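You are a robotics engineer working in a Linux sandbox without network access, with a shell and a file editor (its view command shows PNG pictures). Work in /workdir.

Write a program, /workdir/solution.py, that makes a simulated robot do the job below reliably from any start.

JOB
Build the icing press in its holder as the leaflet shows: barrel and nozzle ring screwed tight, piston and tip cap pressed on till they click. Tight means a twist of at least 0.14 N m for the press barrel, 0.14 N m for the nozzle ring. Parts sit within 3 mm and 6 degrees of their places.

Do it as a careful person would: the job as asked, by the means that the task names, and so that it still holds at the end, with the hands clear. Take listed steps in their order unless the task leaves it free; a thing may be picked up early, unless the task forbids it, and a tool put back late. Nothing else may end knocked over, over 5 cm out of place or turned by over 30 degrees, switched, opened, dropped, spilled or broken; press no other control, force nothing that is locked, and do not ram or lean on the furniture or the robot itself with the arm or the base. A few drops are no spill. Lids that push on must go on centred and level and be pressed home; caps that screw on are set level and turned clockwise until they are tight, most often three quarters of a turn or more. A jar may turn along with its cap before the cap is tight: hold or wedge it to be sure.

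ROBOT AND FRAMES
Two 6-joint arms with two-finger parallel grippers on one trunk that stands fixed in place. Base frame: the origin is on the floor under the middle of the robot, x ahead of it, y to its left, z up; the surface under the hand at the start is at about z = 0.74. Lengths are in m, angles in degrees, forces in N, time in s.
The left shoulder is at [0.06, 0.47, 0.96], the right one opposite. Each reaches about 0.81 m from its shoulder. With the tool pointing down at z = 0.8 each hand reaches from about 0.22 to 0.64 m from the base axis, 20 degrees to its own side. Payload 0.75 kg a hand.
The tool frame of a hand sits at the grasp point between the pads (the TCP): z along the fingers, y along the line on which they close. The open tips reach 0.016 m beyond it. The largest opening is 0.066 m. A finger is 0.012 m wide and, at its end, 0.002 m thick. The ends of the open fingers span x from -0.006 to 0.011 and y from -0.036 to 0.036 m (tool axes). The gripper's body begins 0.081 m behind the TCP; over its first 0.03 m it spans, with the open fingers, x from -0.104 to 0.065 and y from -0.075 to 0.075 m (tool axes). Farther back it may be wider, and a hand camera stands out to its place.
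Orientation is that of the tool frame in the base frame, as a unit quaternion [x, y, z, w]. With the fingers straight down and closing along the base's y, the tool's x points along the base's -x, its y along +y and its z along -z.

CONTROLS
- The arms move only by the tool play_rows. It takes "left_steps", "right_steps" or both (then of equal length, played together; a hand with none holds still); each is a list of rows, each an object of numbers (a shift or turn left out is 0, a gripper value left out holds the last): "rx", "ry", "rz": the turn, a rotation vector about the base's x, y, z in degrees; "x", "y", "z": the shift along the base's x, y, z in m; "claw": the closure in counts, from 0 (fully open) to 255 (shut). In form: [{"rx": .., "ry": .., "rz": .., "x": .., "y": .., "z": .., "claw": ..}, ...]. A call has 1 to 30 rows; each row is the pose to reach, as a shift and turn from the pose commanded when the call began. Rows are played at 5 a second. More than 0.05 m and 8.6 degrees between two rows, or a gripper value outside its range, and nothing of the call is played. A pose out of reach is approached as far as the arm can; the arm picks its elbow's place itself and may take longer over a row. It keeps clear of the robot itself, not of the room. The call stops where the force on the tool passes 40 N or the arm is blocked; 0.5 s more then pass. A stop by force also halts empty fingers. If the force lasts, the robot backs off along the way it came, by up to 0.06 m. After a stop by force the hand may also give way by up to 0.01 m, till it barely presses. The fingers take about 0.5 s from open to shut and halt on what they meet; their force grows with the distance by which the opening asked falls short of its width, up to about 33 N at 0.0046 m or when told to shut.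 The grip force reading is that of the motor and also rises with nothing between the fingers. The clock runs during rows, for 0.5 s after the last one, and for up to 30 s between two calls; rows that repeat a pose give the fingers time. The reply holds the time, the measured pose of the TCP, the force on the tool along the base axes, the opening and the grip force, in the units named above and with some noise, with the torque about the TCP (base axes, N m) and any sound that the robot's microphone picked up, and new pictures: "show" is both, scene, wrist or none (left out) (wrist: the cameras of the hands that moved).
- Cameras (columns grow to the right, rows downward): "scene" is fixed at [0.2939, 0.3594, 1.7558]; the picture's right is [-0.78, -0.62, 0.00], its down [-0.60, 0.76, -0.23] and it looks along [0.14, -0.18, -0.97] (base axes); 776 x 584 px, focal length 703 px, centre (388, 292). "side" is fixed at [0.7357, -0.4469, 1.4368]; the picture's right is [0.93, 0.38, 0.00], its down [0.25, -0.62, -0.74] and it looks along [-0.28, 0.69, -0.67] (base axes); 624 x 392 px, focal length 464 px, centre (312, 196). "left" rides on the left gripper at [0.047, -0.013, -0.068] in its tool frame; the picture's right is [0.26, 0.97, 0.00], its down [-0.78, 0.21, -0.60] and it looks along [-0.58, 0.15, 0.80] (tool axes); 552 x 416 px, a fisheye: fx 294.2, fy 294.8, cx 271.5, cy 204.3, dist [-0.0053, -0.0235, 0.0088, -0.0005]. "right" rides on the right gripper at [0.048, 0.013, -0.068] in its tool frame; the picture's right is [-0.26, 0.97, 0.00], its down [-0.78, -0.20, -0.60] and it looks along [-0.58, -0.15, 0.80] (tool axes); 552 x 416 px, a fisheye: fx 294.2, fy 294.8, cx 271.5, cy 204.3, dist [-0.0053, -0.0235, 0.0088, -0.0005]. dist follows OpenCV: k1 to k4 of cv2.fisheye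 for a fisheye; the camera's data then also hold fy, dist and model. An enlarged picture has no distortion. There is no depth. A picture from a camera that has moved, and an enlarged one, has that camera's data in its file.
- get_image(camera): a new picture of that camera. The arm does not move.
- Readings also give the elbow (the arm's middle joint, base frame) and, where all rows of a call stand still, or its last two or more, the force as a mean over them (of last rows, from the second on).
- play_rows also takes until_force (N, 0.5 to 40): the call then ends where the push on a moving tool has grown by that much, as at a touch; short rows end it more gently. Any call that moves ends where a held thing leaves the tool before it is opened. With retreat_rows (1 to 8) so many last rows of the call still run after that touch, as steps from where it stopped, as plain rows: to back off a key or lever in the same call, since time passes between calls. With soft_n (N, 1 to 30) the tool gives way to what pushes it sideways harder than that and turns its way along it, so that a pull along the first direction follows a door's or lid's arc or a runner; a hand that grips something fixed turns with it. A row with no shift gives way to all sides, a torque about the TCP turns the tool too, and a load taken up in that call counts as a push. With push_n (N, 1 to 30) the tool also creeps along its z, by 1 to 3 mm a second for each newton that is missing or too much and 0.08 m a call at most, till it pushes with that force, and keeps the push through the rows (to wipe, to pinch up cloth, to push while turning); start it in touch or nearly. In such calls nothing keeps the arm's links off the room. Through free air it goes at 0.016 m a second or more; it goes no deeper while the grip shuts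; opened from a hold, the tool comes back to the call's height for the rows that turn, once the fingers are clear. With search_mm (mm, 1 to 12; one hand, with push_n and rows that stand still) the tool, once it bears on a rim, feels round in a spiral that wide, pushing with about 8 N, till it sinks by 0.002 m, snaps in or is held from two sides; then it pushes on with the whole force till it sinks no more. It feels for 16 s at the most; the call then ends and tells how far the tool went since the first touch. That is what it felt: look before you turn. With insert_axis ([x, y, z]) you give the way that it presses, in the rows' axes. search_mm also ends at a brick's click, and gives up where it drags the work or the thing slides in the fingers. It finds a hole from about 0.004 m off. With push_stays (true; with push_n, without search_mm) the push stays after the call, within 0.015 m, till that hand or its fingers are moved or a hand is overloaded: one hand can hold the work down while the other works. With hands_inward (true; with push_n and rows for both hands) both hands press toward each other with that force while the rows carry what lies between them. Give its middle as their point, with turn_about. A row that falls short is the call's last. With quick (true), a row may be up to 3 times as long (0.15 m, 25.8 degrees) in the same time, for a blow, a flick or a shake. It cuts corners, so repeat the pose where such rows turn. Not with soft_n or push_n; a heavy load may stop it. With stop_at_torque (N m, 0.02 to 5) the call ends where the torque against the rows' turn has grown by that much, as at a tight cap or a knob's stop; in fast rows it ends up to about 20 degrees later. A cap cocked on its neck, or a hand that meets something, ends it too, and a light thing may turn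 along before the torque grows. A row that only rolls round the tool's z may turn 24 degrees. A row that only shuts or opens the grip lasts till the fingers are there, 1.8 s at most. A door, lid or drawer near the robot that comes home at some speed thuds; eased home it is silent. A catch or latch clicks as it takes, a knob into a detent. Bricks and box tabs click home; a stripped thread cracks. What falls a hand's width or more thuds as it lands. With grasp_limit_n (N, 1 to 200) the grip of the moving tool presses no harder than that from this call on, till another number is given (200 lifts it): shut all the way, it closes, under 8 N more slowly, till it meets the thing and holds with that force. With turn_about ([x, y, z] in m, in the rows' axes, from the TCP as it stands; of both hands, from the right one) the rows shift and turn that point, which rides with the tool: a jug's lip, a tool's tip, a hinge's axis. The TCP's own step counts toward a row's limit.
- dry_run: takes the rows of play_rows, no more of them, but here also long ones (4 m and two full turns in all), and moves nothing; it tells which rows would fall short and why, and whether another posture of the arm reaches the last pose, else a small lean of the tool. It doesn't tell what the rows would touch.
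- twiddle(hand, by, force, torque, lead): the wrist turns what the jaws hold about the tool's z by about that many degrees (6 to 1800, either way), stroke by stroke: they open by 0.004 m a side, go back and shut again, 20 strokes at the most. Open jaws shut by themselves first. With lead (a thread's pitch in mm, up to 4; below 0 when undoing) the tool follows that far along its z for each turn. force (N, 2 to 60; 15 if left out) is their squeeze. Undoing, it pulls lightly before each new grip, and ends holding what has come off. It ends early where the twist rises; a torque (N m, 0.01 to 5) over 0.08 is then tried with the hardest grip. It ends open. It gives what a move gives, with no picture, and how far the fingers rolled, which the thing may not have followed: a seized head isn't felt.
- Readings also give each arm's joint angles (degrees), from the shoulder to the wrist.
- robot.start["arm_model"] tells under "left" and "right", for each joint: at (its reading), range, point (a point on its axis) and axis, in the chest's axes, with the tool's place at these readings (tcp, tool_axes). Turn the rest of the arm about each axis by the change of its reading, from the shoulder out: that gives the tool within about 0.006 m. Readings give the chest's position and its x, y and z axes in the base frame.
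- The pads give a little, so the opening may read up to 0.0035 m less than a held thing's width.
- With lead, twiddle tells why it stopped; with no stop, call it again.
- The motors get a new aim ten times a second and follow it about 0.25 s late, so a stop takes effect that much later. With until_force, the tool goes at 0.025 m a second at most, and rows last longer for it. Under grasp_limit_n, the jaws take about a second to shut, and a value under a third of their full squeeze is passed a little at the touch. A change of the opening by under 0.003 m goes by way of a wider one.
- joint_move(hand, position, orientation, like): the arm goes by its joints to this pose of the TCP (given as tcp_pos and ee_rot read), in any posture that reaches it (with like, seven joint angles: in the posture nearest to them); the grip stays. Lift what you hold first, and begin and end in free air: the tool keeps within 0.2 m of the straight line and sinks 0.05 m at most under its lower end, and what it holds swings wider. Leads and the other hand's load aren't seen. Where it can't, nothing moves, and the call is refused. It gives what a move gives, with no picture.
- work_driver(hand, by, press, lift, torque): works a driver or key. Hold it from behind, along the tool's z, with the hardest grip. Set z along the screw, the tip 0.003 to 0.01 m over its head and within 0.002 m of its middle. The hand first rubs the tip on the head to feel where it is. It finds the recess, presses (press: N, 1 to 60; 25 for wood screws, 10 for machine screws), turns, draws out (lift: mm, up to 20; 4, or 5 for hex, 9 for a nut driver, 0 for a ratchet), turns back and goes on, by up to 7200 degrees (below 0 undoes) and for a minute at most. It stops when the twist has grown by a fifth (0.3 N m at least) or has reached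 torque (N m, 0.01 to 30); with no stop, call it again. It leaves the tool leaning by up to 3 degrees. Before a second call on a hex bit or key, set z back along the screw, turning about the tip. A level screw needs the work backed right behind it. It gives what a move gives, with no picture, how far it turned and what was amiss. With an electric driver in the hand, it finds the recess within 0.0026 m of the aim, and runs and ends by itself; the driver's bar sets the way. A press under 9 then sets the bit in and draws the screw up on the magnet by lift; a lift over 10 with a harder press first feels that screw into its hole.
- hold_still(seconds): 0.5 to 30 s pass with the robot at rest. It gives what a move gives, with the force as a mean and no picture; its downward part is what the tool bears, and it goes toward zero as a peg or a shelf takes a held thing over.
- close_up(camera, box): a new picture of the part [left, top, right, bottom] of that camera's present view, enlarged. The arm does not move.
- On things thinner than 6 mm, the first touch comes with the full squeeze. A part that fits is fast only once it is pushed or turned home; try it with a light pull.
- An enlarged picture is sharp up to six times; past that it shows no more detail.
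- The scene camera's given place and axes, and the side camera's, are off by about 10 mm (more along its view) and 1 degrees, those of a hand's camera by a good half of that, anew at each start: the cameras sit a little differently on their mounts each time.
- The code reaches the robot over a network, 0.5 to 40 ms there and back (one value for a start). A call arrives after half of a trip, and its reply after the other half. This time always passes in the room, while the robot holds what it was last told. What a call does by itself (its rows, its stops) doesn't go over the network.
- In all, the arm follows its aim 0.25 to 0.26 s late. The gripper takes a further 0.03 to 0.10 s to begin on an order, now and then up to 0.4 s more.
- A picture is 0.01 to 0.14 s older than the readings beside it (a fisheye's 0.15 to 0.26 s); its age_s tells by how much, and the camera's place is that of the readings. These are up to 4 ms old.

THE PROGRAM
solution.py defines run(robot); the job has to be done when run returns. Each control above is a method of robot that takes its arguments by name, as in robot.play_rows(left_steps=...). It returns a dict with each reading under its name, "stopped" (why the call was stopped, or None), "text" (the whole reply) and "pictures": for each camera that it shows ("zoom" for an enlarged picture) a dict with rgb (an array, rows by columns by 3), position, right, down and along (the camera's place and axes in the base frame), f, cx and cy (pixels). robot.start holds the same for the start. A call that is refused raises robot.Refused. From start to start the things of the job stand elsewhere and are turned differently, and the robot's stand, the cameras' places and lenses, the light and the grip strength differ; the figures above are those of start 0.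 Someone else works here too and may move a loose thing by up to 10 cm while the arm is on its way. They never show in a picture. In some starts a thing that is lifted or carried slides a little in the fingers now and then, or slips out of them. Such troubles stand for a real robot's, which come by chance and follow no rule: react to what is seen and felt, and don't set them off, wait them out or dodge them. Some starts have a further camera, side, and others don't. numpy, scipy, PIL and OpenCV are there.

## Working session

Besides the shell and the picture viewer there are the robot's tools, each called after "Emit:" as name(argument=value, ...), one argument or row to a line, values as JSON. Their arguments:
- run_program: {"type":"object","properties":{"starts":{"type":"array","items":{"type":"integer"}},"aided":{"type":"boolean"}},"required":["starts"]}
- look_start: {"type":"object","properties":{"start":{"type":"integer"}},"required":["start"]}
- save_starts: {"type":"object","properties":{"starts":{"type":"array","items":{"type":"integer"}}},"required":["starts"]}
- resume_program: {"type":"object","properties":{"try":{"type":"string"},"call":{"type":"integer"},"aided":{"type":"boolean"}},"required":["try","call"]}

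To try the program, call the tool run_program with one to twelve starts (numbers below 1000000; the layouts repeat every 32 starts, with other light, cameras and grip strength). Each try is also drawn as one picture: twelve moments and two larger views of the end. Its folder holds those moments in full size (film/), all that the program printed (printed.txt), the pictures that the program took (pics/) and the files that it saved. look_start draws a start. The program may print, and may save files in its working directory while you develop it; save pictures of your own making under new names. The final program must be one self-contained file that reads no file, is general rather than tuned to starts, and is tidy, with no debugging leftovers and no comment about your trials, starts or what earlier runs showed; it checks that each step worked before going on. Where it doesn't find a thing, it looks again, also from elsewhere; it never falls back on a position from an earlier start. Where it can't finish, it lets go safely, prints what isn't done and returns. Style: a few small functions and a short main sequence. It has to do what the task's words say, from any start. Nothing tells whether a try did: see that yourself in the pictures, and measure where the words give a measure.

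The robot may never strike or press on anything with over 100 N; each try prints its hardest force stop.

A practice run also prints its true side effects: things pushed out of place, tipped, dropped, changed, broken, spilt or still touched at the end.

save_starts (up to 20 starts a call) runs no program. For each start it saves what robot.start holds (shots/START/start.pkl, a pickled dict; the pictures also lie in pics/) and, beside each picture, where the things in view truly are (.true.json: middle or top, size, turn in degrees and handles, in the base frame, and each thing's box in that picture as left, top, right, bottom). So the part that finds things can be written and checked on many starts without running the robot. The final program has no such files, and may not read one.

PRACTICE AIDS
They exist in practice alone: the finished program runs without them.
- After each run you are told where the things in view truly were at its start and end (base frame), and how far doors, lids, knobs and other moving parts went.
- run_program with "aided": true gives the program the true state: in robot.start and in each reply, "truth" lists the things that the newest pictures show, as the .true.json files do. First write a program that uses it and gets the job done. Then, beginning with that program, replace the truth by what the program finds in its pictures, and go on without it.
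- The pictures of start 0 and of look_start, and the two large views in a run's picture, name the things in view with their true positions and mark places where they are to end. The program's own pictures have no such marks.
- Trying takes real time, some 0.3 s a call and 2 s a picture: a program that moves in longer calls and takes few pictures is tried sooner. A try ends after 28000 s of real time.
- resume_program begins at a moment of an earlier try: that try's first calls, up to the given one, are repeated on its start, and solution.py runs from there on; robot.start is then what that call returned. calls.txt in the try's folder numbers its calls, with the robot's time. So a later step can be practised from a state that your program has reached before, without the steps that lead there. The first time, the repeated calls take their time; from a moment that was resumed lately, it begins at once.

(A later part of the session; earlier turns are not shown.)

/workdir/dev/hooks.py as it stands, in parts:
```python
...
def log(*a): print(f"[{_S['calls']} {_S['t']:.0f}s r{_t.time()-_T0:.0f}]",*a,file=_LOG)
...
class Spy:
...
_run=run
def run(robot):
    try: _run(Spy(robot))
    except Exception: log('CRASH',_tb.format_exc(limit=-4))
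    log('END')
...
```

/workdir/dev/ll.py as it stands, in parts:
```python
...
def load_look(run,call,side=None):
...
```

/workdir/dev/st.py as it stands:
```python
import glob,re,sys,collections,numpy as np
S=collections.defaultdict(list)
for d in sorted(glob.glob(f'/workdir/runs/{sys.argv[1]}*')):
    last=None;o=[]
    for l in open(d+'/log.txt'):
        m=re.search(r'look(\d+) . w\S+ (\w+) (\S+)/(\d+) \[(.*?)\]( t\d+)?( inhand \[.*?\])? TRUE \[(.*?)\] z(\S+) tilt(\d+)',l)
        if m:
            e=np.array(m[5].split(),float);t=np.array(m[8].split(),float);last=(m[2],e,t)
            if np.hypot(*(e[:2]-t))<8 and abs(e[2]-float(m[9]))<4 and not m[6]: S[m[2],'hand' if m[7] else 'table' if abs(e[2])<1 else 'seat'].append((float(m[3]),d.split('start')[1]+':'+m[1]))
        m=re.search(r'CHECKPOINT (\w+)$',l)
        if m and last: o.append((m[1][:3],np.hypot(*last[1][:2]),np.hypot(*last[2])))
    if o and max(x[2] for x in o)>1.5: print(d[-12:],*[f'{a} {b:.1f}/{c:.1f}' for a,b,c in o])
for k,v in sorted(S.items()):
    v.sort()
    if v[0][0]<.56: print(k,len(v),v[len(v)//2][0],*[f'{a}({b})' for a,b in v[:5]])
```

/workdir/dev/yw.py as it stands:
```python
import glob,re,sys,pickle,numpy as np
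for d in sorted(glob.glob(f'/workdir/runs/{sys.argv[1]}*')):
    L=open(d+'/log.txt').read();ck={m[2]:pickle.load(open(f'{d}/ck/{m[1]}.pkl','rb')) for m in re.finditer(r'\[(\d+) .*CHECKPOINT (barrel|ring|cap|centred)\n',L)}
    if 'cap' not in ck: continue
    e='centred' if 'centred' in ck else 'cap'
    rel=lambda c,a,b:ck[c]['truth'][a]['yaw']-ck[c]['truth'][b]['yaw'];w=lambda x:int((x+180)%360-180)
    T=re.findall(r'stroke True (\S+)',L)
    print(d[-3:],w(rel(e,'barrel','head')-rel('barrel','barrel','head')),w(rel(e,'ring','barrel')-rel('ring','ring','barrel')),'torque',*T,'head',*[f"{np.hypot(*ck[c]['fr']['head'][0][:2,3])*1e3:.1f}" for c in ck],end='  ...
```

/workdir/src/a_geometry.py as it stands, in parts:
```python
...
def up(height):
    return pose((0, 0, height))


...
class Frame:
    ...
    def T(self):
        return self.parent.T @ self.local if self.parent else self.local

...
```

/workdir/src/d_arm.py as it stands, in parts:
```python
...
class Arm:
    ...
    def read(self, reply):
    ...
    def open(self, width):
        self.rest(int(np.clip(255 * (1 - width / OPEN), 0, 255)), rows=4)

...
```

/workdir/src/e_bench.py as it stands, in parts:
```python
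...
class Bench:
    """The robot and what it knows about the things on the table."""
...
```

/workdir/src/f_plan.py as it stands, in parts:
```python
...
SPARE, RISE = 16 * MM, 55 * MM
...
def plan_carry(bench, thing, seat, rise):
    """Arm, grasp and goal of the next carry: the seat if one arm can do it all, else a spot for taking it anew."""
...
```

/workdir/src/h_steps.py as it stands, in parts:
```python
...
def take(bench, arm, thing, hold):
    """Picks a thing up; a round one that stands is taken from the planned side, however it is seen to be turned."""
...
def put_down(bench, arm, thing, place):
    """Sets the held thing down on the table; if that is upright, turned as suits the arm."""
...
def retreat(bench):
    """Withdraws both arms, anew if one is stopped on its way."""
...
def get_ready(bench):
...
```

Emit:
run_program(
  starts=[178,179,180,151,152,153,154,155,156,157,158,147],
)

```text
start 178: the program ran to its end; ended at 3 s after 4 calls; force stops 0; side effects: none; picture: runs/040_start178/film.png
truly, at the start (base frame, m): press holder middle [0.503, 0.246, 0.774], turned -152.0 degrees; plunger middle [0.467, 0.531, 0.789], turned -100.0 degrees; winged press head middle [0.437, -0.098, 0.75], turned -105.0 degrees; piston seal middle [0.318, 0.244, 0.744], turned -98.0 degrees; star nozzle middle [0.629, -0.151, 0.76], turned -135.0 degrees; piston middle [0.292, 0.44, 0.75], turned 120.0 degrees; press barrel middle [0.582, 0.062, 0.793], turned -47.0 degrees; nozzle ring middle [0.433, 0.114, 0.749], turned 161.0 degrees; tip cap middle [0.334, 0.142, 0.75], turned 169.0 degrees
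truly, at the end (base frame, m): press holder middle [0.503, 0.246, 0.774], turned -152.0 degrees; plunger middle [0.467, 0.531, 0.789], turned -100.0 degrees; winged press head middle [0.437, -0.098, 0.75], turned -105.0 degrees; piston seal middle [0.318, 0.244, 0.744], turned -98.0 degrees; star nozzle middle [0.629, -0.151, 0.76], turned -135.0 degrees; piston middle [0.292, 0.44, 0.75], turned 120.0 degrees; press barrel middle [0.582, 0.062, 0.793], turned -47.0 degrees; nozzle ring middle [0.433, 0.114, 0.749], turned 161.0 degrees; tip cap middle [0.334, 0.142, 0.75], turned 169.0 degrees; lid middle [0.58, 0.71, 0.828], turned -90.0 degrees; biscuit tin middle [0.58, 0.71, 0.782], turned -90.0 degrees

start 179: the program ran to its end; ended at 4 s after 4 calls; force stops 0; side effects: none; picture: runs/040_start179/film.png
truly, at the start (base frame, m): press holder middle [0.47, 0.0, 0.774], turned -90.0 degrees; plunger middle [0.405, 0.286, 0.789], turned 179.0 degrees; winged press head middle [0.497, -0.318, 0.75], turned -140.0 degrees; piston seal middle [0.358, -0.142, 0.744], turned -115.0 degrees; star nozzle middle [0.436, -0.17, 0.76], turned -5.0 degrees; piston middle [0.506, 0.18, 0.75], turned 158.0 degrees; press barrel middle [0.334, -0.016, 0.793], turned -38.0 degrees; nozzle ring middle [0.323, 0.121, 0.749], turned -51.0 degrees; tip cap middle [0.527, -0.131, 0.75], turned 78.0 degrees
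truly, at the end (base frame, m): press holder middle [0.47, 0.0, 0.774], turned -90.0 degrees; plunger middle [0.405, 0.286, 0.789], turned 179.0 degrees; winged press head middle [0.497, -0.318, 0.75], turned -140.0 degrees; piston seal middle [0.358, -0.142, 0.744], turned -115.0 degrees; star nozzle middle [0.436, -0.17, 0.76], turned -5.0 degrees; piston middle [0.506, 0.18, 0.75], turned 158.0 degrees; press barrel middle [0.334, -0.016, 0.793], turned -38.0 degrees; nozzle ring middle [0.323, 0.121, 0.749], turned -51.0 degrees; tip cap middle [0.527, -0.131, 0.75], turned 78.0 degrees; lid middle [0.58, 0.51, 0.828], turned -90.0 degrees; biscuit tin middle [0.58, 0.51, 0.782], turned -90.0 degrees

start 180: the program ran to its end; ended at 3 s after 4 calls; force stops 0; side effects: none; picture: runs/040_start180/film.png
truly, at the start (base frame, m): press holder middle [0.538, 0.213, 0.774], turned -87.0 degrees; plunger middle [0.383, 0.098, 0.789], turned -100.0 degrees; winged press head middle [0.278, 0.008, 0.75], turned -43.0 degrees; piston seal middle [0.354, 0.307, 0.744], turned -164.0 degrees; star nozzle middle [0.624, -0.184, 0.76], turned 99.0 degrees; piston middle [0.5, 0.354, 0.75], turned -18.0 degrees; press barrel middle [0.575, 0.357, 0.793], turned 73.0 degrees; nozzle ring middle [0.427, 0.387, 0.749], turned 94.0 degrees; tip cap middle [0.538, 0.058, 0.75], turned -118.0 degrees; lid middle [0.58, 0.66, 0.828], turned -90.0 degrees; biscuit tin middle [0.58, 0.66, 0.782], turned -90.0 degrees
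truly, at the end (base frame, m): press holder middle [0.538, 0.213, 0.774], turned -87.0 degrees; plunger middle [0.383, 0.098, 0.789], turned -100.0 degrees; winged press head middle [0.278, 0.008, 0.75], turned -43.0 degrees; piston seal middle [0.354, 0.307, 0.744], turned -164.0 degrees; star nozzle middle [0.624, -0.184, 0.76], turned 99.0 degrees; piston middle [0.5, 0.354, 0.75], turned -18.0 degrees; press barrel middle [0.575, 0.357, 0.793], turned 73.0 degrees; nozzle ring middle [0.427, 0.387, 0.749], turned 94.0 degrees; tip cap middle [0.538, 0.058, 0.75], turned -118.0 degrees; lid middle [0.58, 0.66, 0.828], turned -90.0 degrees; biscuit tin middle [0.58, 0.66, 0.782], turned -90.0 degrees

start 151: the program ran to its end; ended at 3 s after 4 calls; force stops 0; side effects: none; picture: runs/040_start151/film.png
truly, at the start (base frame, m): press holder middle [0.582, 0.105, 0.774], turned -89.0 degrees; plunger middle [0.586, 0.241, 0.789], turned 132.0 degrees; winged press head middle [0.446, -0.197, 0.75], turned -65.0 degrees; piston seal middle [0.257, -0.018, 0.744], turned -89.0 degrees; star nozzle middle [0.502, -0.033, 0.76], turned -62.0 degrees; piston middle [0.286, 0.123, 0.75], turned 171.0 degrees; press barrel middle [0.464, 0.064, 0.793], turned 38.0 degrees; nozzle ring middle [0.455, 0.199, 0.749], turned 19.0 degrees; tip cap middle [0.366, 0.083, 0.75], turned -127.0 degrees
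truly, at the end (base frame, m): press holder middle [0.582, 0.105, 0.774], turned -89.0 degrees; plunger middle [0.586, 0.241, 0.789], turned 132.0 degrees; winged press head middle [0.446, -0.197, 0.75], turned -65.0 degrees; piston seal middle [0.257, -0.018, 0.744], turned -89.0 degrees; star nozzle middle [0.502, -0.033, 0.76], turned -62.0 degrees; piston middle [0.286, 0.123, 0.75], turned 171.0 degrees; press barrel middle [0.464, 0.064, 0.793], turned 38.0 degrees; nozzle ring middle [0.455, 0.199, 0.749], turned 19.0 degrees; tip cap middle [0.366, 0.083, 0.75], turned -127.0 degrees; lid middle [0.58, 0.61, 0.828], turned -90.0 degrees; biscuit tin middle [0.58, 0.61, 0.782], turned -90.0 degrees

start 152: the program ran to its end; ended at 4 s after 4 calls; force stops 0; side effects: none; picture: runs/040_start152/film.png
truly, at the start (base frame, m): press holder middle [0.452, 0.1, 0.774], turned -128.0 degrees; plunger middle [0.436, 0.337, 0.789], turned 94.0 degrees; winged press head middle [0.458, -0.152, 0.75], turned 145.0 degrees; piston seal middle [0.571, -0.185, 0.744], turned -36.0 degrees; star nozzle middle [0.475, -0.265, 0.76], turned -7.0 degrees; piston middle [0.498, 0.269, 0.75], turned 104.0 degrees; press barrel middle [0.599, 0.278, 0.793], turned 81.0 degrees; nozzle ring middle [0.31, 0.285, 0.749], turned 7.0 degrees; tip cap middle [0.599, 0.096, 0.75], turned -127.0 degrees; cake tin middle [0.57, -0.41, 0.777], turned -90.0 degrees
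truly, at the end (base frame, m): press holder middle [0.452, 0.1, 0.774], turned -128.0 degrees; plunger middle [0.436, 0.337, 0.789], turned 94.0 degrees; winged press head middle [0.458, -0.152, 0.75], turned 145.0 degrees; piston seal middle [0.571, -0.185, 0.744], turned -36.0 degrees; star nozzle middle [0.475, -0.265, 0.76], turned -7.0 degrees; piston middle [0.498, 0.269, 0.75], turned 104.0 degrees; press barrel middle [0.599, 0.278, 0.793], turned 81.0 degrees; nozzle ring middle [0.31, 0.285, 0.749], turned 7.0 degrees; tip cap middle [0.599, 0.096, 0.75], turned -127.0 degrees; lid middle [0.58, 0.61, 0.828], turned -90.0 degrees; biscuit tin middle [0.58, 0.61, 0.782], turned -90.0 degrees; cake tin middle [0.57, -0.41, 0.777], turned -90.0 degrees

start 153: the program ran to its end; ended at 3 s after 4 calls; force stops 0; side effects: none; picture: runs/040_start153/film.png
truly, at the start (base frame, m): press holder middle [0.493, 0.426, 0.774], turned -152.0 degrees; plunger middle [0.286, 0.049, 0.789], turned -120.0 degrees; winged press head middle [0.432, 0.003, 0.75], turned -16.0 degrees; piston seal middle [0.545, 0.07, 0.744], turned 142.0 degrees; star nozzle middle [0.504, -0.091, 0.76], turned 19.0 degrees; piston middle [0.447, 0.11, 0.75], turned 133.0 degrees; press barrel middle [0.391, 0.256, 0.793], turned 151.0 degrees; nozzle ring middle [0.528, 0.234, 0.749], turned 56.0 degrees; tip cap middle [0.362, 0.185, 0.75], turned -85.0 degrees; lid middle [0.58, 0.66, 0.828], turned -90.0 degrees; biscuit tin middle [0.58, 0.66, 0.782], turned -90.0 degrees
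truly, at the end (base frame, m): press holder middle [0.493, 0.426, 0.774], turned -152.0 degrees; plunger middle [0.286, 0.049, 0.789], turned -120.0 degrees; winged press head middle [0.432, 0.003, 0.75], turned -16.0 degrees; piston seal middle [0.545, 0.07, 0.744], turned 142.0 degrees; star nozzle middle [0.504, -0.091, 0.76], turned 19.0 degrees; piston middle [0.447, 0.11, 0.75], turned 133.0 degrees; press barrel middle [0.391, 0.256, 0.793], turned 151.0 degrees; nozzle ring middle [0.528, 0.234, 0.749], turned 56.0 degrees; tip cap middle [0.362, 0.185, 0.75], turned -85.0 degrees; lid middle [0.58, 0.66, 0.828], turned -90.0 degrees; biscuit tin middle [0.58, 0.66, 0.782], turned -90.0 degrees

start 154: the program ran to its end; ended at 4 s after 4 calls; force stops 0; side effects: none; picture: runs/040_start154/film.png
truly, at the start (base frame, m): press holder middle [0.528, 0.051, 0.774], turned -139.0 degrees; plunger middle [0.537, -0.095, 0.789], turned -60.0 degrees; winged press head middle [0.383, -0.185, 0.75], turned 45.0 degrees; piston seal middle [0.395, -0.35, 0.744], turned 163.0 degrees; star nozzle middle [0.531, -0.258, 0.76], turned 99.0 degrees; piston middle [0.318, -0.001, 0.75], turned 128.0 degrees; press barrel middle [0.535, 0.274, 0.793], turned -35.0 degrees; nozzle ring middle [0.417, 0.251, 0.749], turned -99.0 degrees; tip cap middle [0.477, -0.215, 0.75], turned -90.0 degrees
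truly, at the end (base frame, m): press holder middle [0.528, 0.051, 0.774], turned -139.0 degrees; plunger middle [0.537, -0.095, 0.789], turned -60.0 degrees; winged press head middle [0.383, -0.185, 0.75], turned 45.0 degrees; piston seal middle [0.395, -0.35, 0.744], turned 163.0 degrees; star nozzle middle [0.531, -0.258, 0.76], turned 99.0 degrees; piston middle [0.318, -0.001, 0.75], turned 128.0 degrees; press barrel middle [0.535, 0.274, 0.793], turned -35.0 degrees; nozzle ring middle [0.417, 0.251, 0.749], turned -99.0 degrees; tip cap middle [0.477, -0.215, 0.75], turned -90.0 degrees; lid middle [0.58, 0.51, 0.828], turned -90.0 degrees; biscuit tin middle [0.58, 0.51, 0.782], turned -90.0 degrees

start 155: the program ran to its end; ended at 3 s after 4 calls; force stops 0; side effects: none; picture: runs/040_start155/film.png
truly, at the start (base frame, m): press holder middle [0.418, 0.158, 0.774], turned 32.0 degrees; plunger middle [0.567, 0.082, 0.789], turned -151.0 degrees; winged press head middle [0.504, -0.034, 0.75], turned -51.0 degrees; piston seal middle [0.531, -0.203, 0.744], turned 22.0 degrees; star nozzle middle [0.291, 0.007, 0.76], turned 44.0 degrees; piston middle [0.363, 0.292, 0.75], turned 63.0 degrees; press barrel middle [0.601, 0.28, 0.793], turned 120.0 degrees; nozzle ring middle [0.324, 0.375, 0.749], turned 95.0 degrees; tip cap middle [0.349, -0.029, 0.75], turned -135.0 degrees
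truly, at the end (base frame, m): press holder middle [0.418, 0.158, 0.774], turned 32.0 degrees; plunger middle [0.567, 0.082, 0.789], turned -151.0 degrees; winged press head middle [0.504, -0.034, 0.75], turned -51.0 degrees; piston seal middle [0.531, -0.203, 0.744], turned 22.0 degrees; star nozzle middle [0.291, 0.007, 0.76], turned 44.0 degrees; piston middle [0.363, 0.292, 0.75], turned 63.0 degrees; press barrel middle [0.601, 0.28, 0.793], turned 120.0 degrees; nozzle ring middle [0.324, 0.375, 0.749], turned 95.0 degrees; tip cap middle [0.349, -0.029, 0.75], turned -135.0 degrees; lid middle [0.63, 0.61, 0.828], turned -90.0 degrees; biscuit tin middle [0.63, 0.61, 0.782], turned -90.0 degrees

start 156: the program ran to its end; ended at 3 s after 4 calls; force stops 0; side effects: none; picture: runs/040_start156/film.png
truly, at the start (base frame, m): press holder middle [0.521, 0.17, 0.774], turned -106.0 degrees; plunger middle [0.504, 0.432, 0.789], turned 81.0 degrees; winged press head middle [0.444, -0.052, 0.75], turned -102.0 degrees; piston seal middle [0.395, 0.261, 0.744], turned -149.0 degrees; star nozzle middle [0.422, 0.355, 0.76], turned -111.0 degrees; piston middle [0.366, 0.555, 0.75], turned -83.0 degrees; press barrel middle [0.327, 0.346, 0.793], turned 143.0 degrees; nozzle ring middle [0.529, 0.349, 0.749], turned 130.0 degrees; tip cap middle [0.33, 0.058, 0.75], turned -146.0 degrees; lid middle [0.58, 0.71, 0.828], turned -90.0 degrees; biscuit tin middle [0.58, 0.71, 0.782], turned -90.0 degrees; cake tin middle [0.57, -0.31, 0.777], turned -90.0 degrees
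truly, at the end (base frame, m): press holder middle [0.521, 0.17, 0.774], turned -106.0 degrees; plunger middle [0.504, 0.432, 0.789], turned 81.0 degrees; winged press head middle [0.444, -0.052, 0.75], turned -102.0 degrees; piston seal middle [0.395, 0.261, 0.744], turned -149.0 degrees; star nozzle middle [0.422, 0.355, 0.76], turned -111.0 degrees; piston middle [0.366, 0.555, 0.75], turned -83.0 degrees; press barrel middle [0.327, 0.346, 0.793], turned 143.0 degrees; nozzle ring middle [0.529, 0.349, 0.749], turned 130.0 degrees; tip cap middle [0.33, 0.058, 0.75], turned -146.0 degrees; lid middle [0.58, 0.71, 0.828], turned -90.0 degrees; biscuit tin middle [0.58, 0.71, 0.782], turned -90.0 degrees; cake tin middle [0.57, -0.31, 0.777], turned -90.0 degrees

start 157: the program ran to its end; ended at 3 s after 4 calls; force stops 0; side effects: none; picture: runs/040_start157/film.png
truly, at the start (base frame, m): press holder middle [0.369, 0.099, 0.774], turned 24.0 degrees; plunger middle [0.502, 0.426, 0.789], turned -15.0 degrees; winged press head middle [0.663, -0.166, 0.75], turned 69.0 degrees; piston seal middle [0.453, -0.117, 0.744], turned -120.0 degrees; star nozzle middle [0.424, -0.045, 0.76], turned -127.0 degrees; piston middle [0.332, 0.304, 0.75], turned -51.0 degrees; press barrel middle [0.588, 0.147, 0.793], turned 12.0 degrees; nozzle ring middle [0.552, 0.302, 0.749], turned 28.0 degrees; tip cap middle [0.526, -0.235, 0.75], turned 95.0 degrees
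truly, at the end (base frame, m): press holder middle [0.369, 0.099, 0.774], turned 24.0 degrees; plunger middle [0.502, 0.426, 0.789], turned -15.0 degrees; winged press head middle [0.663, -0.166, 0.75], turned 69.0 degrees; piston seal middle [0.453, -0.117, 0.744], turned -120.0 degrees; star nozzle middle [0.424, -0.045, 0.76], turned -127.0 degrees; piston middle [0.332, 0.304, 0.75], turned -51.0 degrees; press barrel middle [0.588, 0.147, 0.793], turned 12.0 degrees; nozzle ring middle [0.552, 0.302, 0.749], turned 28.0 degrees; tip cap middle [0.526, -0.235, 0.75], turned 95.0 degrees; lid middle [0.58, 0.61, 0.828], turned -90.0 degrees; biscuit tin middle [0.58, 0.61, 0.782], turned -90.0 degrees

start 158: the program ran to its end; ended at 3 s after 4 calls; force stops 0; side effects: none; picture: runs/040_start158/film.png
truly, at the start (base frame, m): press holder middle [0.411, 0.107, 0.774], turned 21.0 degrees; plunger middle [0.275, 0.33, 0.789], turned -63.0 degrees; winged press head middle [0.258, -0.076, 0.75], turned 91.0 degrees; piston seal middle [0.573, 0.092, 0.744], turned 106.0 degrees; star nozzle middle [0.458, -0.167, 0.76], turned 30.0 degrees; piston middle [0.36, 0.261, 0.75], turned -121.0 degrees; press barrel middle [0.479, 0.278, 0.793], turned 154.0 degrees; nozzle ring middle [0.465, 0.402, 0.749], turned -20.0 degrees; tip cap middle [0.539, 0.029, 0.75], turned 68.0 degrees; press leaflet middle [0.733, 0.127, 0.873], turned -89.0 degrees; lid middle [0.58, 0.61, 0.828], turned -90.0 degrees
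truly, at the end (base frame, m): press holder middle [0.411, 0.107, 0.774], turned 21.0 degrees; plunger middle [0.275, 0.33, 0.789], turned -63.0 degrees; winged press head middle [0.258, -0.076, 0.75], turned 91.0 degrees; piston seal middle [0.573, 0.092, 0.744], turned 106.0 degrees; star nozzle middle [0.458, -0.167, 0.76], turned 30.0 degrees; piston middle [0.36, 0.261, 0.75], turned -121.0 degrees; press barrel middle [0.479, 0.278, 0.793], turned 154.0 degrees; nozzle ring middle [0.465, 0.402, 0.749], turned -20.0 degrees; tip cap middle [0.539, 0.029, 0.75], turned 68.0 degrees; lid middle [0.58, 0.61, 0.828], turned -90.0 degrees; biscuit tin middle [0.58, 0.61, 0.782], turned -90.0 degrees

start 147: the program ran to its end; ended at 4 s after 4 calls; force stops 0; side effects: none; picture: runs/040_start147/film.png
truly, at the start (base frame, m): press holder middle [0.47, 0.0, 0.774], turned -90.0 degrees; plunger middle [0.405, 0.286, 0.789], turned 179.0 degrees; winged press head middle [0.497, -0.318, 0.75], turned -140.0 degrees; piston seal middle [0.358, -0.142, 0.744], turned -115.0 degrees; star nozzle middle [0.436, -0.17, 0.76], turned -5.0 degrees; piston middle [0.506, 0.18, 0.75], turned 158.0 degrees; press barrel middle [0.334, -0.016, 0.793], turned -38.0 degrees; nozzle ring middle [0.323, 0.121, 0.749], turned -51.0 degrees; tip cap middle [0.527, -0.131, 0.75], turned 78.0 degrees; cake tin middle [0.57, -0.51, 0.777], turned -90.0 degrees
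truly, at the end (base frame, m): press holder middle [0.47, 0.0, 0.774], turned -90.0 degrees; plunger middle [0.405, 0.286, 0.789], turned 179.0 degrees; winged press head middle [0.497, -0.318, 0.75], turned -140.0 degrees; piston seal middle [0.358, -0.142, 0.744], turned -115.0 degrees; star nozzle middle [0.436, -0.17, 0.76], turned -5.0 degrees; piston middle [0.506, 0.18, 0.75], turned 158.0 degrees; press barrel middle [0.334, -0.016, 0.793], turned -38.0 degrees; nozzle ring middle [0.323, 0.121, 0.749], turned -51.0 degrees; tip cap middle [0.527, -0.131, 0.75], turned 78.0 degrees; lid middle [0.58, 0.51, 0.828], turned -90.0 degrees; biscuit tin middle [0.58, 0.51, 0.782], turned -90.0 degrees; cake tin middle [0.57, -0.51, 0.777], turned -90.0 degrees
```

```bash
cd /workdir; cat runs/040_start147/log.txt | tail -12
```

```text
  File "solution.py", line 1644, in get_ready
    find_mount(arm, views)
    ~~~~~~~~~~^^^^^^^^^^^^
  File "solution.py", line 1693, in w
    r=f(*a,**k); after(r,*a,**k); return r
                 ~~~~~^^^^^^^^^^
  File "solution.py", line 1708, in <lambda>
    _wrap(G,'find_mount',lambda r,b,a:log('mount',a.side,mmdeg(a.camera.local),[float(round(f.seen,2)) for f in a.fingers]))
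                                                  ^^^^^^
AttributeError: 'list' object has no attribute 'side'

[4 4s r8] END
```

```bash
cd /workdir; sed -i "s/'find_mount',lambda r,b,a:/'find_mount',lambda r,a,v:/" dev/hooks.py; python - <<'EOF'
s=open('/workdir/dev/hooks.py').read()
s=s.replace("""    try: _run(Spy(robot))
    except Exception: log('CRASH',_tb.format_exc(limit=-4))""","""    try: _run(Spy(robot))
    except Exception: log('CRASH',_tb.format_exc(limit=-4)); raise""")
open('/workdir/dev/hooks.py','w').write(s)
EOF
cat > dev/x13.py <<'EOF'

def run(robot):
    b=Bench(Spy(robot));get_ready(b)
    th=b.things['nozzle'];arm,hold,place=plan_carry(b,th,b.holder.T@up(.168),RISE)
    take(b,arm,th,hold);put_down(b,arm,th,th.home if place is None else place);retreat(b)
    raise SystemError('smoke test over')
EOF
./mk dev/x13.py
```

```text
(no output)
```

Emit:
run_program(
  starts=[146],
  aided=true,
)

```text
start 146: the program crashed; ended at 189 s after 128 calls; force stops 0; side effects: none; picture: runs/041_start146/film.png
truly, at the start (base frame, m): press holder middle [0.503, 0.246, 0.774], turned -152.0 degrees; plunger middle [0.467, 0.531, 0.789], turned -100.0 degrees; winged press head middle [0.437, -0.098, 0.75], turned -105.0 degrees; piston seal middle [0.318, 0.244, 0.744], turned -98.0 degrees; star nozzle middle [0.629, -0.151, 0.76], turned -135.0 degrees; piston middle [0.292, 0.44, 0.75], turned 120.0 degrees; press barrel middle [0.582, 0.063, 0.793], turned -47.0 degrees; nozzle ring middle [0.433, 0.114, 0.749], turned 161.0 degrees; tip cap middle [0.334, 0.142, 0.75], turned 169.0 degrees; cake tin middle [0.57, -0.31, 0.777], turned -90.0 degrees
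truly, at the end (base frame, m): press holder middle [0.503, 0.246, 0.774], turned -152.0 degrees; plunger middle [0.467, 0.531, 0.789], turned -100.0 degrees; winged press head middle [0.437, -0.098, 0.75], turned -105.0 degrees; piston seal middle [0.318, 0.244, 0.744], turned -98.0 degrees; star nozzle middle [0.259, 0.02, 0.76], turned 16.0 degrees; piston middle [0.292, 0.44, 0.75], turned 120.0 degrees; press barrel middle [0.582, 0.063, 0.793], turned -47.0 degrees; nozzle ring middle [0.433, 0.114, 0.749], turned 161.0 degrees; tip cap middle [0.334, 0.142, 0.75], turned 169.0 degrees; lid middle [0.58, 0.71, 0.828], turned -90.0 degrees; biscuit tin middle [0.58, 0.71, 0.782], turned -90.0 degrees; cake tin middle [0.57, -0.31, 0.777], turned -90.0 degrees
Traceback (most recent call last):
  File "solution.py", line 1759, in run
    raise SystemError('smoke test over')
SystemError: smoke test over
```

```bash
cd /workdir; ./mk
```

```text
(no output)
```

Emit:
run_program(
  starts=[147,210,211,212,183,184,185,186,187,188,189,190],
)

```text
start 147: the program ran to its end; ended at 1580 s after 1325 calls; force stops 0; side effects: none; picture: runs/042_start147/film.png
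truly, at the start (base frame, m): press holder middle [0.47, 0.0, 0.774], turned -90.0 degrees; plunger middle [0.405, 0.286, 0.789], turned 179.0 degrees; winged press head middle [0.497, -0.318, 0.75], turned -140.0 degrees; piston seal middle [0.358, -0.142, 0.744], turned -115.0 degrees; star nozzle middle [0.436, -0.17, 0.76], turned -5.0 degrees; piston middle [0.506, 0.18, 0.75], turned 158.0 degrees; press barrel middle [0.334, -0.016, 0.793], turned -38.0 degrees; nozzle ring middle [0.323, 0.121, 0.749], turned -51.0 degrees; tip cap middle [0.527, -0.131, 0.75], turned 78.0 degrees; cake tin middle [0.57, -0.51, 0.777], turned -90.0 degrees
truly, at the end (base frame, m): press holder middle [0.47, 0.0, 0.774], turned -90.0 degrees; plunger middle [0.47, -0.001, 0.813], turned -90.0 degrees; winged press head middle [0.47, -0.001, 0.806], turned 89.0 degrees; piston seal middle [0.47, -0.001, 0.866], turned 160.0 degrees; star nozzle middle [0.471, -0.001, 0.928], turned -84.0 degrees; piston middle [0.47, -0.001, 0.863], turned -165.0 degrees; press barrel middle [0.47, -0.001, 0.859], turned 39.0 degrees; nozzle ring middle [0.47, -0.001, 0.906], turned 164.0 degrees; tip cap middle [0.471, -0.001, 0.943], turned 28.0 degrees; lid middle [0.58, 0.51, 0.828], turned -90.0 degrees; cake tin middle [0.57, -0.51, 0.777], turned -90.0 degrees; biscuit tin middle [0.58, 0.51, 0.782], turned -90.0 degrees
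plunger: fitted
head: fitted
piston: fitted
seal: fitted
barrel: fitted
nozzle: fitted
ring: fitted
cap: fitted
the press is built

start 210: the program ran to its end; ended at 1290 s after 1203 calls; force stops 0; side effects: none; picture: runs/042_start210/film.png
truly, at the start (base frame, m): press holder middle [0.503, 0.246, 0.774], turned -152.0 degrees; plunger middle [0.467, 0.531, 0.789], turned -100.0 degrees; winged press head middle [0.437, -0.098, 0.75], turned -105.0 degrees; piston seal middle [0.318, 0.244, 0.744], turned -98.0 degrees; star nozzle middle [0.629, -0.151, 0.76], turned -135.0 degrees; piston middle [0.292, 0.44, 0.75], turned 120.0 degrees; press barrel middle [0.582, 0.062, 0.793], turned -47.0 degrees; nozzle ring middle [0.433, 0.114, 0.749], turned 161.0 degrees; tip cap middle [0.334, 0.142, 0.75], turned 169.0 degrees; cake tin middle [0.57, -0.31, 0.777], turned -90.0 degrees
truly, at the end (base frame, m): press holder middle [0.503, 0.246, 0.774], turned -152.0 degrees; plunger middle [0.503, 0.246, 0.813], turned -144.0 degrees; winged press head middle [0.503, 0.246, 0.806], turned -153.0 degrees; piston seal middle [0.503, 0.246, 0.866], turned 33.0 degrees; star nozzle middle [0.503, 0.246, 0.928], turned 71.0 degrees; piston middle [0.503, 0.246, 0.863], turned -177.0 degrees; press barrel middle [0.503, 0.246, 0.859], turned -90.0 degrees; nozzle ring middle [0.503, 0.246, 0.906], turned -176.0 degrees; tip cap middle [0.503, 0.246, 0.943], turned 161.0 degrees; lid middle [0.58, 0.71, 0.828], turned -90.0 degrees
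plunger: fitted
the head is not where it should be; trying again
the left arm stopped: stopped in row 5 (left hand): the held thing left the tool; the commanded pose is now the measured one; trying again
head: fitted
piston: fitted
seal: fitted
barrel: fitted
nozzle: fitted
ring: fitted
cap: fitted
the press is built

start 211: the program ran to its end; ended at 1660 s after 1402 calls; force stops 0; side effects: none; picture: runs/042_start211/film.png
truly, at the start (base frame, m): press holder middle [0.47, 0.0, 0.774], turned -90.0 degrees; plunger middle [0.405, 0.286, 0.789], turned 180.0 degrees; winged press head middle [0.497, -0.318, 0.75], turned -140.0 degrees; piston seal middle [0.358, -0.142, 0.744], turned -115.0 degrees; star nozzle middle [0.436, -0.17, 0.76], turned -5.0 degrees; piston middle [0.506, 0.18, 0.75], turned 158.0 degrees; press barrel middle [0.334, -0.016, 0.793], turned -38.0 degrees; nozzle ring middle [0.323, 0.121, 0.749], turned -51.0 degrees; tip cap middle [0.527, -0.131, 0.75], turned 78.0 degrees; cake tin middle [0.57, -0.51, 0.777], turned -90.0 degrees
truly, at the end (base frame, m): press holder middle [0.469, 0.0, 0.774], turned -90.0 degrees; plunger middle [0.469, 0.0, 0.813], turned -47.0 degrees; winged press head middle [0.47, 0.0, 0.806], turned 89.0 degrees; piston seal middle [0.469, 0.0, 0.866], turned -3.0 degrees; star nozzle middle [0.47, 0.0, 0.928], turned -30.0 degrees; piston middle [0.469, 0.0, 0.863], turned -129.0 degrees; press barrel middle [0.47, 0.0, 0.859], turned 57.0 degrees; nozzle ring middle [0.47, 0.0, 0.906], turned 63.0 degrees; tip cap middle [0.47, 0.0, 0.943], turned 31.0 degrees; lid middle [0.58, 0.51, 0.828], turned -90.0 degrees; biscuit tin middle [0.58, 0.51, 0.782], turned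 -90.0 degrees; cake tin middle [0.57, -0.51, 0.777], turned -90.0 degrees
plunger: fitted
head: fitted
piston: fitted
seal: fitted
barrel: fitted
nozzle: fitted
ring: fitted
cap: fitted
the press is built

start 212: the program ran to its end; ended at 1133 s after 1062 calls; force stops 0; side effects: none; picture: runs/042_start212/film.png
truly, at the start (base frame, m): press holder middle [0.538, 0.213, 0.774], turned -87.0 degrees; plunger middle [0.383, 0.098, 0.789], turned -100.0 degrees; winged press head middle [0.278, 0.008, 0.75], turned -43.0 degrees; piston seal middle [0.354, 0.307, 0.744], turned -164.0 degrees; star nozzle middle [0.624, -0.184, 0.76], turned 99.0 degrees; piston middle [0.5, 0.354, 0.75], turned -18.0 degrees; press barrel middle [0.575, 0.357, 0.793], turned 73.0 degrees; nozzle ring middle [0.427, 0.387, 0.749], turned 94.0 degrees; tip cap middle [0.538, 0.058, 0.75], turned -118.0 degrees; lid middle [0.58, 0.66, 0.828], turned -90.0 degrees; biscuit tin middle [0.58, 0.66, 0.782], turned -90.0 degrees
truly, at the end (base frame, m): press holder middle [0.538, 0.213, 0.774], turned -87.0 degrees; plunger middle [0.538, 0.213, 0.813], turned 32.0 degrees; winged press head middle [0.538, 0.213, 0.806], turned -87.0 degrees; piston seal middle [0.538, 0.213, 0.866], turned 26.0 degrees; star nozzle middle [0.538, 0.213, 0.928], turned -75.0 degrees; piston middle [0.538, 0.213, 0.863], turned -62.0 degrees; press barrel middle [0.538, 0.213, 0.859], turned 34.0 degrees; nozzle ring middle [0.538, 0.213, 0.906], turned -74.0 degrees; tip cap middle [0.538, 0.213, 0.943], turned -138.0 degrees; lid middle [0.58, 0.66, 0.828], turned -90.0 degrees; biscuit tin middle [0.58, 0.66, 0.782], turned -90.0 degrees; cake tin middle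 [0.57, -0.36, 0.777], turned -90.0 degrees
plunger: fitted
head: fitted
piston: fitted
seal: fitted
barrel: fitted
nozzle: fitted
ring: fitted
cap: fitted
the press is built

start 183: the program ran to its end; ended at 1777 s after 1588 calls; force stops 0; side effects: none; picture: runs/042_start183/film.png
truly, at the start (base frame, m): press holder middle [0.582, 0.105, 0.774], turned -89.0 degrees; plunger middle [0.586, 0.241, 0.789], turned 132.0 degrees; winged press head middle [0.446, -0.197, 0.75], turned -65.0 degrees; piston seal middle [0.257, -0.018, 0.744], turned -89.0 degrees; star nozzle middle [0.502, -0.033, 0.76], turned -62.0 degrees; piston middle [0.286, 0.123, 0.75], turned 171.0 degrees; press barrel middle [0.464, 0.064, 0.793], turned 38.0 degrees; nozzle ring middle [0.455, 0.199, 0.749], turned 19.0 degrees; tip cap middle [0.366, 0.083, 0.75], turned -127.0 degrees; cake tin middle [0.57, -0.41, 0.777], turned -90.0 degrees
truly, at the end (base frame, m): press holder middle [0.582, 0.106, 0.774], turned -90.0 degrees; plunger middle [0.582, 0.106, 0.813], turned 68.0 degrees; winged press head middle [0.582, 0.106, 0.806], turned -91.0 degrees; piston seal middle [0.582, 0.106, 0.866], turned 52.0 degrees; star nozzle middle [0.582, 0.106, 0.928], turned -97.0 degrees; piston middle [0.582, 0.106, 0.863], turned -56.0 degrees; press barrel middle [0.582, 0.106, 0.859], turned -4.0 degrees; nozzle ring middle [0.582, 0.106, 0.906], turned -91.0 degrees; tip cap middle [0.582, 0.106, 0.943], turned 151.0 degrees; lid middle [0.58, 0.61, 0.828], turned -90.0 degrees; biscuit tin middle [0.58, 0.61, 0.782], turned -90.0 degrees; cake tin middle [0.57, -0.41, 0.777], turned -90.0 degrees
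plunger: fitted
head: fitted
piston: fitted
seal: fitted
barrel: fitted
nozzle: fitted
ring: fitted
cap: fitted
the press is built

start 184: the program ran to its end; ended at 1490 s after 1367 calls; force stops 0; side effects: none; picture: runs/042_start184/film.png
truly, at the start (base frame, m): press holder middle [0.452, 0.1, 0.774], turned -128.0 degrees; plunger middle [0.436, 0.337, 0.789], turned 94.0 degrees; winged press head middle [0.458, -0.152, 0.75], turned 145.0 degrees; piston seal middle [0.571, -0.185, 0.744], turned -36.0 degrees; star nozzle middle [0.475, -0.265, 0.76], turned -7.0 degrees; piston middle [0.498, 0.269, 0.75], turned 104.0 degrees; press barrel middle [0.599, 0.278, 0.793], turned 81.0 degrees; nozzle ring middle [0.31, 0.285, 0.749], turned 7.0 degrees; tip cap middle [0.599, 0.096, 0.75], turned -127.0 degrees
truly, at the end (base frame, m): press holder middle [0.452, 0.1, 0.774], turned -128.0 degrees; plunger middle [0.451, 0.099, 0.813], turned 74.0 degrees; winged press head middle [0.452, 0.099, 0.806], turned -128.0 degrees; piston seal middle [0.452, 0.099, 0.866], turned 52.0 degrees; star nozzle middle [0.452, 0.099, 0.928], turned 104.0 degrees; piston middle [0.451, 0.099, 0.863], turned 2.0 degrees; press barrel middle [0.452, 0.099, 0.859], turned 82.0 degrees; nozzle ring middle [0.452, 0.099, 0.906], turned 128.0 degrees; tip cap middle [0.452, 0.099, 0.943], turned -83.0 degrees; lid middle [0.58, 0.61, 0.828], turned -90.0 degrees; biscuit tin middle [0.58, 0.61, 0.782], turned -90.0 degrees; cake tin middle [0.57, -0.41, 0.777], turned -90.0 degrees
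plunger: fitted
head: fitted
piston: fitted
seal: fitted
barrel: fitted
nozzle: fitted
ring: fitted
cap: fitted
the press is built

start 185: the program ran to its end; ended at 1048 s after 980 calls; force stops 0; side effects: none; picture: runs/042_start185/film.png
truly, at the start (base frame, m): press holder middle [0.493, 0.426, 0.774], turned -152.0 degrees; plunger middle [0.286, 0.049, 0.789], turned -120.0 degrees; winged press head middle [0.432, 0.003, 0.75], turned -16.0 degrees; piston seal middle [0.545, 0.07, 0.744], turned 142.0 degrees; star nozzle middle [0.504, -0.091, 0.76], turned 19.0 degrees; piston middle [0.447, 0.11, 0.75], turned 133.0 degrees; press barrel middle [0.391, 0.256, 0.793], turned 151.0 degrees; nozzle ring middle [0.528, 0.234, 0.749], turned 56.0 degrees; tip cap middle [0.362, 0.185, 0.75], turned -85.0 degrees; lid middle [0.58, 0.66, 0.828], turned -90.0 degrees; biscuit tin middle [0.58, 0.66, 0.782], turned -90.0 degrees
truly, at the end (base frame, m): press holder middle [0.493, 0.427, 0.774], turned -152.0 degrees; plunger middle [0.494, 0.427, 0.813], turned -65.0 degrees; winged press head middle [0.494, 0.427, 0.806], turned -153.0 degrees; piston seal middle [0.494, 0.427, 0.866], turned -94.0 degrees; star nozzle middle [0.493, 0.427, 0.928], turned 0.0 degrees; piston middle [0.494, 0.427, 0.863], turned -163.0 degrees; press barrel middle [0.494, 0.427, 0.859], turned -151.0 degrees; nozzle ring middle [0.494, 0.427, 0.906], turned 65.0 degrees; tip cap middle [0.493, 0.427, 0.943], turned -59.0 degrees; lid middle [0.58, 0.66, 0.828], turned -90.0 degrees; biscuit tin middle [0.58, 0.66, 0.782], turned -90.0 degrees; cake tin middle [0.57, -0.36, 0.777], turned -90.0 degrees
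plunger: fitted
head: fitted
piston: fitted
seal: fitted
barrel: fitted
nozzle: fitted
ring: fitted
cap: fitted
the press is built

start 186: the program ran to its end; ended at 1631 s after 1341 calls; force stops 0; side effects: none; picture: runs/042_start186/film.png
truly, at the start (base frame, m): press holder middle [0.528, 0.051, 0.774], turned -139.0 degrees; plunger middle [0.537, -0.095, 0.789], turned -60.0 degrees; winged press head middle [0.383, -0.185, 0.75], turned 45.0 degrees; piston seal middle [0.395, -0.35, 0.744], turned 163.0 degrees; star nozzle middle [0.531, -0.258, 0.76], turned 99.0 degrees; piston middle [0.318, -0.001, 0.75], turned 128.0 degrees; press barrel middle [0.535, 0.274, 0.793], turned -35.0 degrees; nozzle ring middle [0.417, 0.251, 0.749], turned -99.0 degrees; tip cap middle [0.477, -0.215, 0.75], turned -90.0 degrees; cake tin middle [0.57, -0.51, 0.777], turned -90.0 degrees
truly, at the end (base frame, m): press holder middle [0.528, 0.051, 0.774], turned -140.0 degrees; plunger middle [0.529, 0.052, 0.813], turned 20.0 degrees; winged press head middle [0.529, 0.052, 0.806], turned -139.0 degrees; piston seal middle [0.528, 0.052, 0.866], turned -91.0 degrees; star nozzle middle [0.529, 0.052, 0.928], turned 17.0 degrees; piston middle [0.529, 0.052, 0.863], turned -137.0 degrees; press barrel middle [0.529, 0.052, 0.859], turned 55.0 degrees; nozzle ring middle [0.529, 0.052, 0.906], turned -2.0 degrees; tip cap middle [0.529, 0.052, 0.943], turned -12.0 degrees; lid middle [0.58, 0.51, 0.828], turned -90.0 degrees; cake tin middle [0.57, -0.51, 0.777], turned -90.0 degrees; biscuit tin middle [0.58, 0.51, 0.782], turned -90.0 degrees
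plunger: fitted
head: fitted
piston: fitted
seal: fitted
barrel: fitted
nozzle: fitted
ring: fitted
cap: fitted
the press is built

start 187: the program ran to its end; ended at 1272 s after 1163 calls; force stops 0; side effects: none; picture: runs/042_start187/film.png
truly, at the start (base frame, m): press holder middle [0.418, 0.158, 0.774], turned 32.0 degrees; plunger middle [0.567, 0.082, 0.789], turned -151.0 degrees; winged press head middle [0.504, -0.034, 0.75], turned -51.0 degrees; piston seal middle [0.531, -0.203, 0.744], turned 22.0 degrees; star nozzle middle [0.291, 0.007, 0.76], turned 44.0 degrees; piston middle [0.363, 0.292, 0.75], turned 63.0 degrees; press barrel middle [0.601, 0.28, 0.793], turned 120.0 degrees; nozzle ring middle [0.324, 0.375, 0.749], turned 95.0 degrees; tip cap middle [0.349, -0.029, 0.75], turned -135.0 degrees; lid middle [0.63, 0.61, 0.828], turned -90.0 degrees; biscuit tin middle [0.63, 0.61, 0.782], turned -90.0 degrees; press leaflet middle [0.81, 0.193, 0.873], turned -82.0 degrees
truly, at the end (base frame, m): press holder middle [0.418, 0.158, 0.774], turned 31.0 degrees; plunger middle [0.418, 0.158, 0.813], turned 119.0 degrees; winged press head middle [0.418, 0.158, 0.806], turned -149.0 degrees; piston seal middle [0.418, 0.158, 0.866], turned 115.0 degrees; star nozzle middle [0.418, 0.157, 0.928], turned 31.0 degrees; piston middle [0.418, 0.158, 0.863], turned 5.0 degrees; press barrel middle [0.418, 0.158, 0.859], turned -32.0 degrees; nozzle ring middle [0.418, 0.158, 0.906], turned 147.0 degrees; tip cap middle [0.418, 0.157, 0.943], turned -53.0 degrees; lid middle [0.63, 0.61, 0.828], turned -90.0 degrees; cake tin middle [0.62, -0.41, 0.777], turned -90.0 degrees; biscuit tin middle [0.63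, 0.61, 0.782], turned -90.0 degrees
plunger: fitted
head: fitted
piston: fitted
seal: fitted
the left arm stopped: stopped in row 9 (left hand): the held thing left the tool; the commanded pose is now the measured one; trying again
barrel: fitted
nozzle: fitted
the ring is not where it should be; trying again
ring: fitted
cap: fitted
the press is built

start 188: the program ran to its end; ended at 1100 s after 1043 calls; force stops 0; side effects: none; picture: runs/042_start188/film.png
truly, at the start (base frame, m): press holder middle [0.521, 0.17, 0.774], turned -106.0 degrees; plunger middle [0.504, 0.432, 0.789], turned 81.0 degrees; winged press head middle [0.444, -0.052, 0.75], turned -102.0 degrees; piston seal middle [0.395, 0.261, 0.744], turned -149.0 degrees; star nozzle middle [0.422, 0.355, 0.76], turned -111.0 degrees; piston middle [0.366, 0.555, 0.75], turned -83.0 degrees; press barrel middle [0.327, 0.346, 0.793], turned 143.0 degrees; nozzle ring middle [0.529, 0.349, 0.749], turned 130.0 degrees; tip cap middle [0.33, 0.058, 0.75], turned -146.0 degrees; lid middle [0.58, 0.71, 0.828], turned -90.0 degrees; cake tin middle [0.57, -0.31, 0.777], turned -90.0 degrees
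truly, at the end (base frame, m): press holder middle [0.522, 0.17, 0.774], turned -106.0 degrees; plunger middle [0.521, 0.169, 0.813], turned 47.0 degrees; winged press head middle [0.522, 0.169, 0.806], turned -106.0 degrees; piston seal middle [0.522, 0.169, 0.866], turned 19.0 degrees; star nozzle middle [0.521, 0.169, 0.928], turned -3.0 degrees; piston middle [0.521, 0.169, 0.863], turned 111.0 degrees; press barrel middle [0.522, 0.169, 0.859], turned -84.0 degrees; nozzle ring middle [0.522, 0.169, 0.906], turned 174.0 degrees; tip cap middle [0.521, 0.169, 0.943], turned -28.0 degrees; lid middle [0.58, 0.71, 0.828], turned -90.0 degrees; biscuit tin middle [0.58, 0.71, 0.782], turned -90.0 degrees; cake tin middle [0.57, -0.31, 0.777], turned -90.0 degrees
plunger: fitted
head: fitted
piston: fitted
seal: fitted
barrel: fitted
nozzle: fitted
ring: fitted
cap: fitted
the press is built

start 189: the program ran to its end; ended at 1267 s after 1077 calls; force stops 0; side effects: none; picture: runs/042_start189/film.png
truly, at the start (base frame, m): press holder middle [0.369, 0.099, 0.774], turned 24.0 degrees; plunger middle [0.502, 0.426, 0.789], turned -15.0 degrees; winged press head middle [0.663, -0.166, 0.75], turned 69.0 degrees; piston seal middle [0.453, -0.117, 0.744], turned -120.0 degrees; star nozzle middle [0.424, -0.045, 0.76], turned -127.0 degrees; piston middle [0.332, 0.304, 0.75], turned -51.0 degrees; press barrel middle [0.588, 0.147, 0.793], turned 12.0 degrees; nozzle ring middle [0.552, 0.302, 0.749], turned 28.0 degrees; tip cap middle [0.526, -0.235, 0.75], turned 95.0 degrees
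truly, at the end (base frame, m): press holder middle [0.369, 0.099, 0.774], turned 24.0 degrees; plunger middle [0.368, 0.099, 0.813], turned -74.0 degrees; winged press head middle [0.369, 0.099, 0.806], turned 23.0 degrees; piston seal middle [0.368, 0.099, 0.866], turned 146.0 degrees; star nozzle middle [0.369, 0.1, 0.928], turned 180.0 degrees; piston middle [0.368, 0.099, 0.863], turned -34.0 degrees; press barrel middle [0.369, 0.099, 0.859], turned -65.0 degrees; nozzle ring middle [0.369, 0.099, 0.906], turned -155.0 degrees; tip cap middle [0.369, 0.1, 0.943], turned -173.0 degrees; lid middle [0.58, 0.61, 0.828], turned -90.0 degrees; cake tin middle [0.57, -0.41, 0.777], turned -90.0 degrees; biscuit tin middle [0.58, 0.61, 0.782], turned -90.0 degrees
plunger: fitted
head: fitted
piston: fitted
seal: fitted
barrel: fitted
nozzle: fitted
ring: fitted
cap: fitted
the press is built

start 190: the program ran to its end; ended at 1116 s after 983 calls; force stops 0; side effects: none; picture: runs/042_start190/film.png
truly, at the start (base frame, m): press holder middle [0.411, 0.107, 0.774], turned 21.0 degrees; plunger middle [0.275, 0.33, 0.789], turned -63.0 degrees; winged press head middle [0.258, -0.076, 0.75], turned 91.0 degrees; piston seal middle [0.573, 0.092, 0.744], turned 106.0 degrees; star nozzle middle [0.458, -0.167, 0.76], turned 30.0 degrees; piston middle [0.36, 0.261, 0.75], turned -121.0 degrees; press barrel middle [0.479, 0.278, 0.793], turned 154.0 degrees; nozzle ring middle [0.465, 0.403, 0.749], turned -20.0 degrees; tip cap middle [0.539, 0.029, 0.75], turned 68.0 degrees; press leaflet middle [0.733, 0.127, 0.873], turned -89.0 degrees
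truly, at the end (base frame, m): press holder middle [0.411, 0.107, 0.774], turned 21.0 degrees; plunger middle [0.411, 0.107, 0.813], turned -105.0 degrees; winged press head middle [0.411, 0.107, 0.806], turned -159.0 degrees; piston seal middle [0.411, 0.107, 0.866], turned 114.0 degrees; star nozzle middle [0.412, 0.107, 0.928], turned 125.0 degrees; piston middle [0.411, 0.107, 0.863], turned -161.0 degrees; press barrel middle [0.411, 0.107, 0.859], turned 171.0 degrees; nozzle ring middle [0.411, 0.107, 0.906], turned 52.0 degrees; tip cap middle [0.412, 0.107, 0.943], turned 43.0 degrees; lid middle [0.58, 0.61, 0.828], turned -90.0 degrees; cake tin middle [0.57, -0.41, 0.777], turned -90.0 degrees; biscuit tin middle [0.58, 0.61, 0.782], turned -90.0 degrees
plunger: fitted
head: fitted
piston: fitted
seal: fitted
barrel: fitted
nozzle: fitted
ring: fitted
cap: fitted
the press is built
```

```bash
cd /workdir; cat src/*.py > dev/sol_042.py; cp -r src dev/src_042; python dev/st.py 042 2>&1 | tail -30 | cut -c1-220; python dev/yw.py 042 2>&1 | tail -13 | cut -c1-200
```

```text
Traceback (most recent call last):
  File "/workdir/dev/yw.py", line 8, in <module>
    print(d[-3:],w(rel(e,'barrel','head')-rel('barrel','barrel','head')),w(rel(e,'ring','barrel')-rel('ring','ring','barrel')),'torque',*T,'head',*[f"{np.hypot(*ck[c]['fr']['head'][0][:2,3])*1e3:.1f}"
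                   ~~~^^^^^^^^^^^^^^^^^^^
  File "/workdir/dev/yw.py", line 6, in <lambda>
    rel=lambda c,a,b:ck[c]['truth'][a]['yaw']-ck[c]['truth'][b]['yaw'];w=lambda x:int((x+180)%360-180)
                     ~~~~~~~~~~~~~~^^^
KeyError: 'barrel'
```

```bash
cd /workdir/dev; python - <<'EOF'
from ll import *
rows=[]
for r,cs in (('124',(319,327,337,357)),('102',(481,486,491,504)),('122',(303,316,331,358)),('111',(580,590,600,612))):
    rows.append(np.hstack([cv2.resize(load_look('037_start'+r,c)[2][1].rgb,(320,320)) for c in cs]))
cv2.imwrite('/workdir/view/a.png',np.vstack(rows)[...,::-1])
EOF
```

```text
(no output)
```

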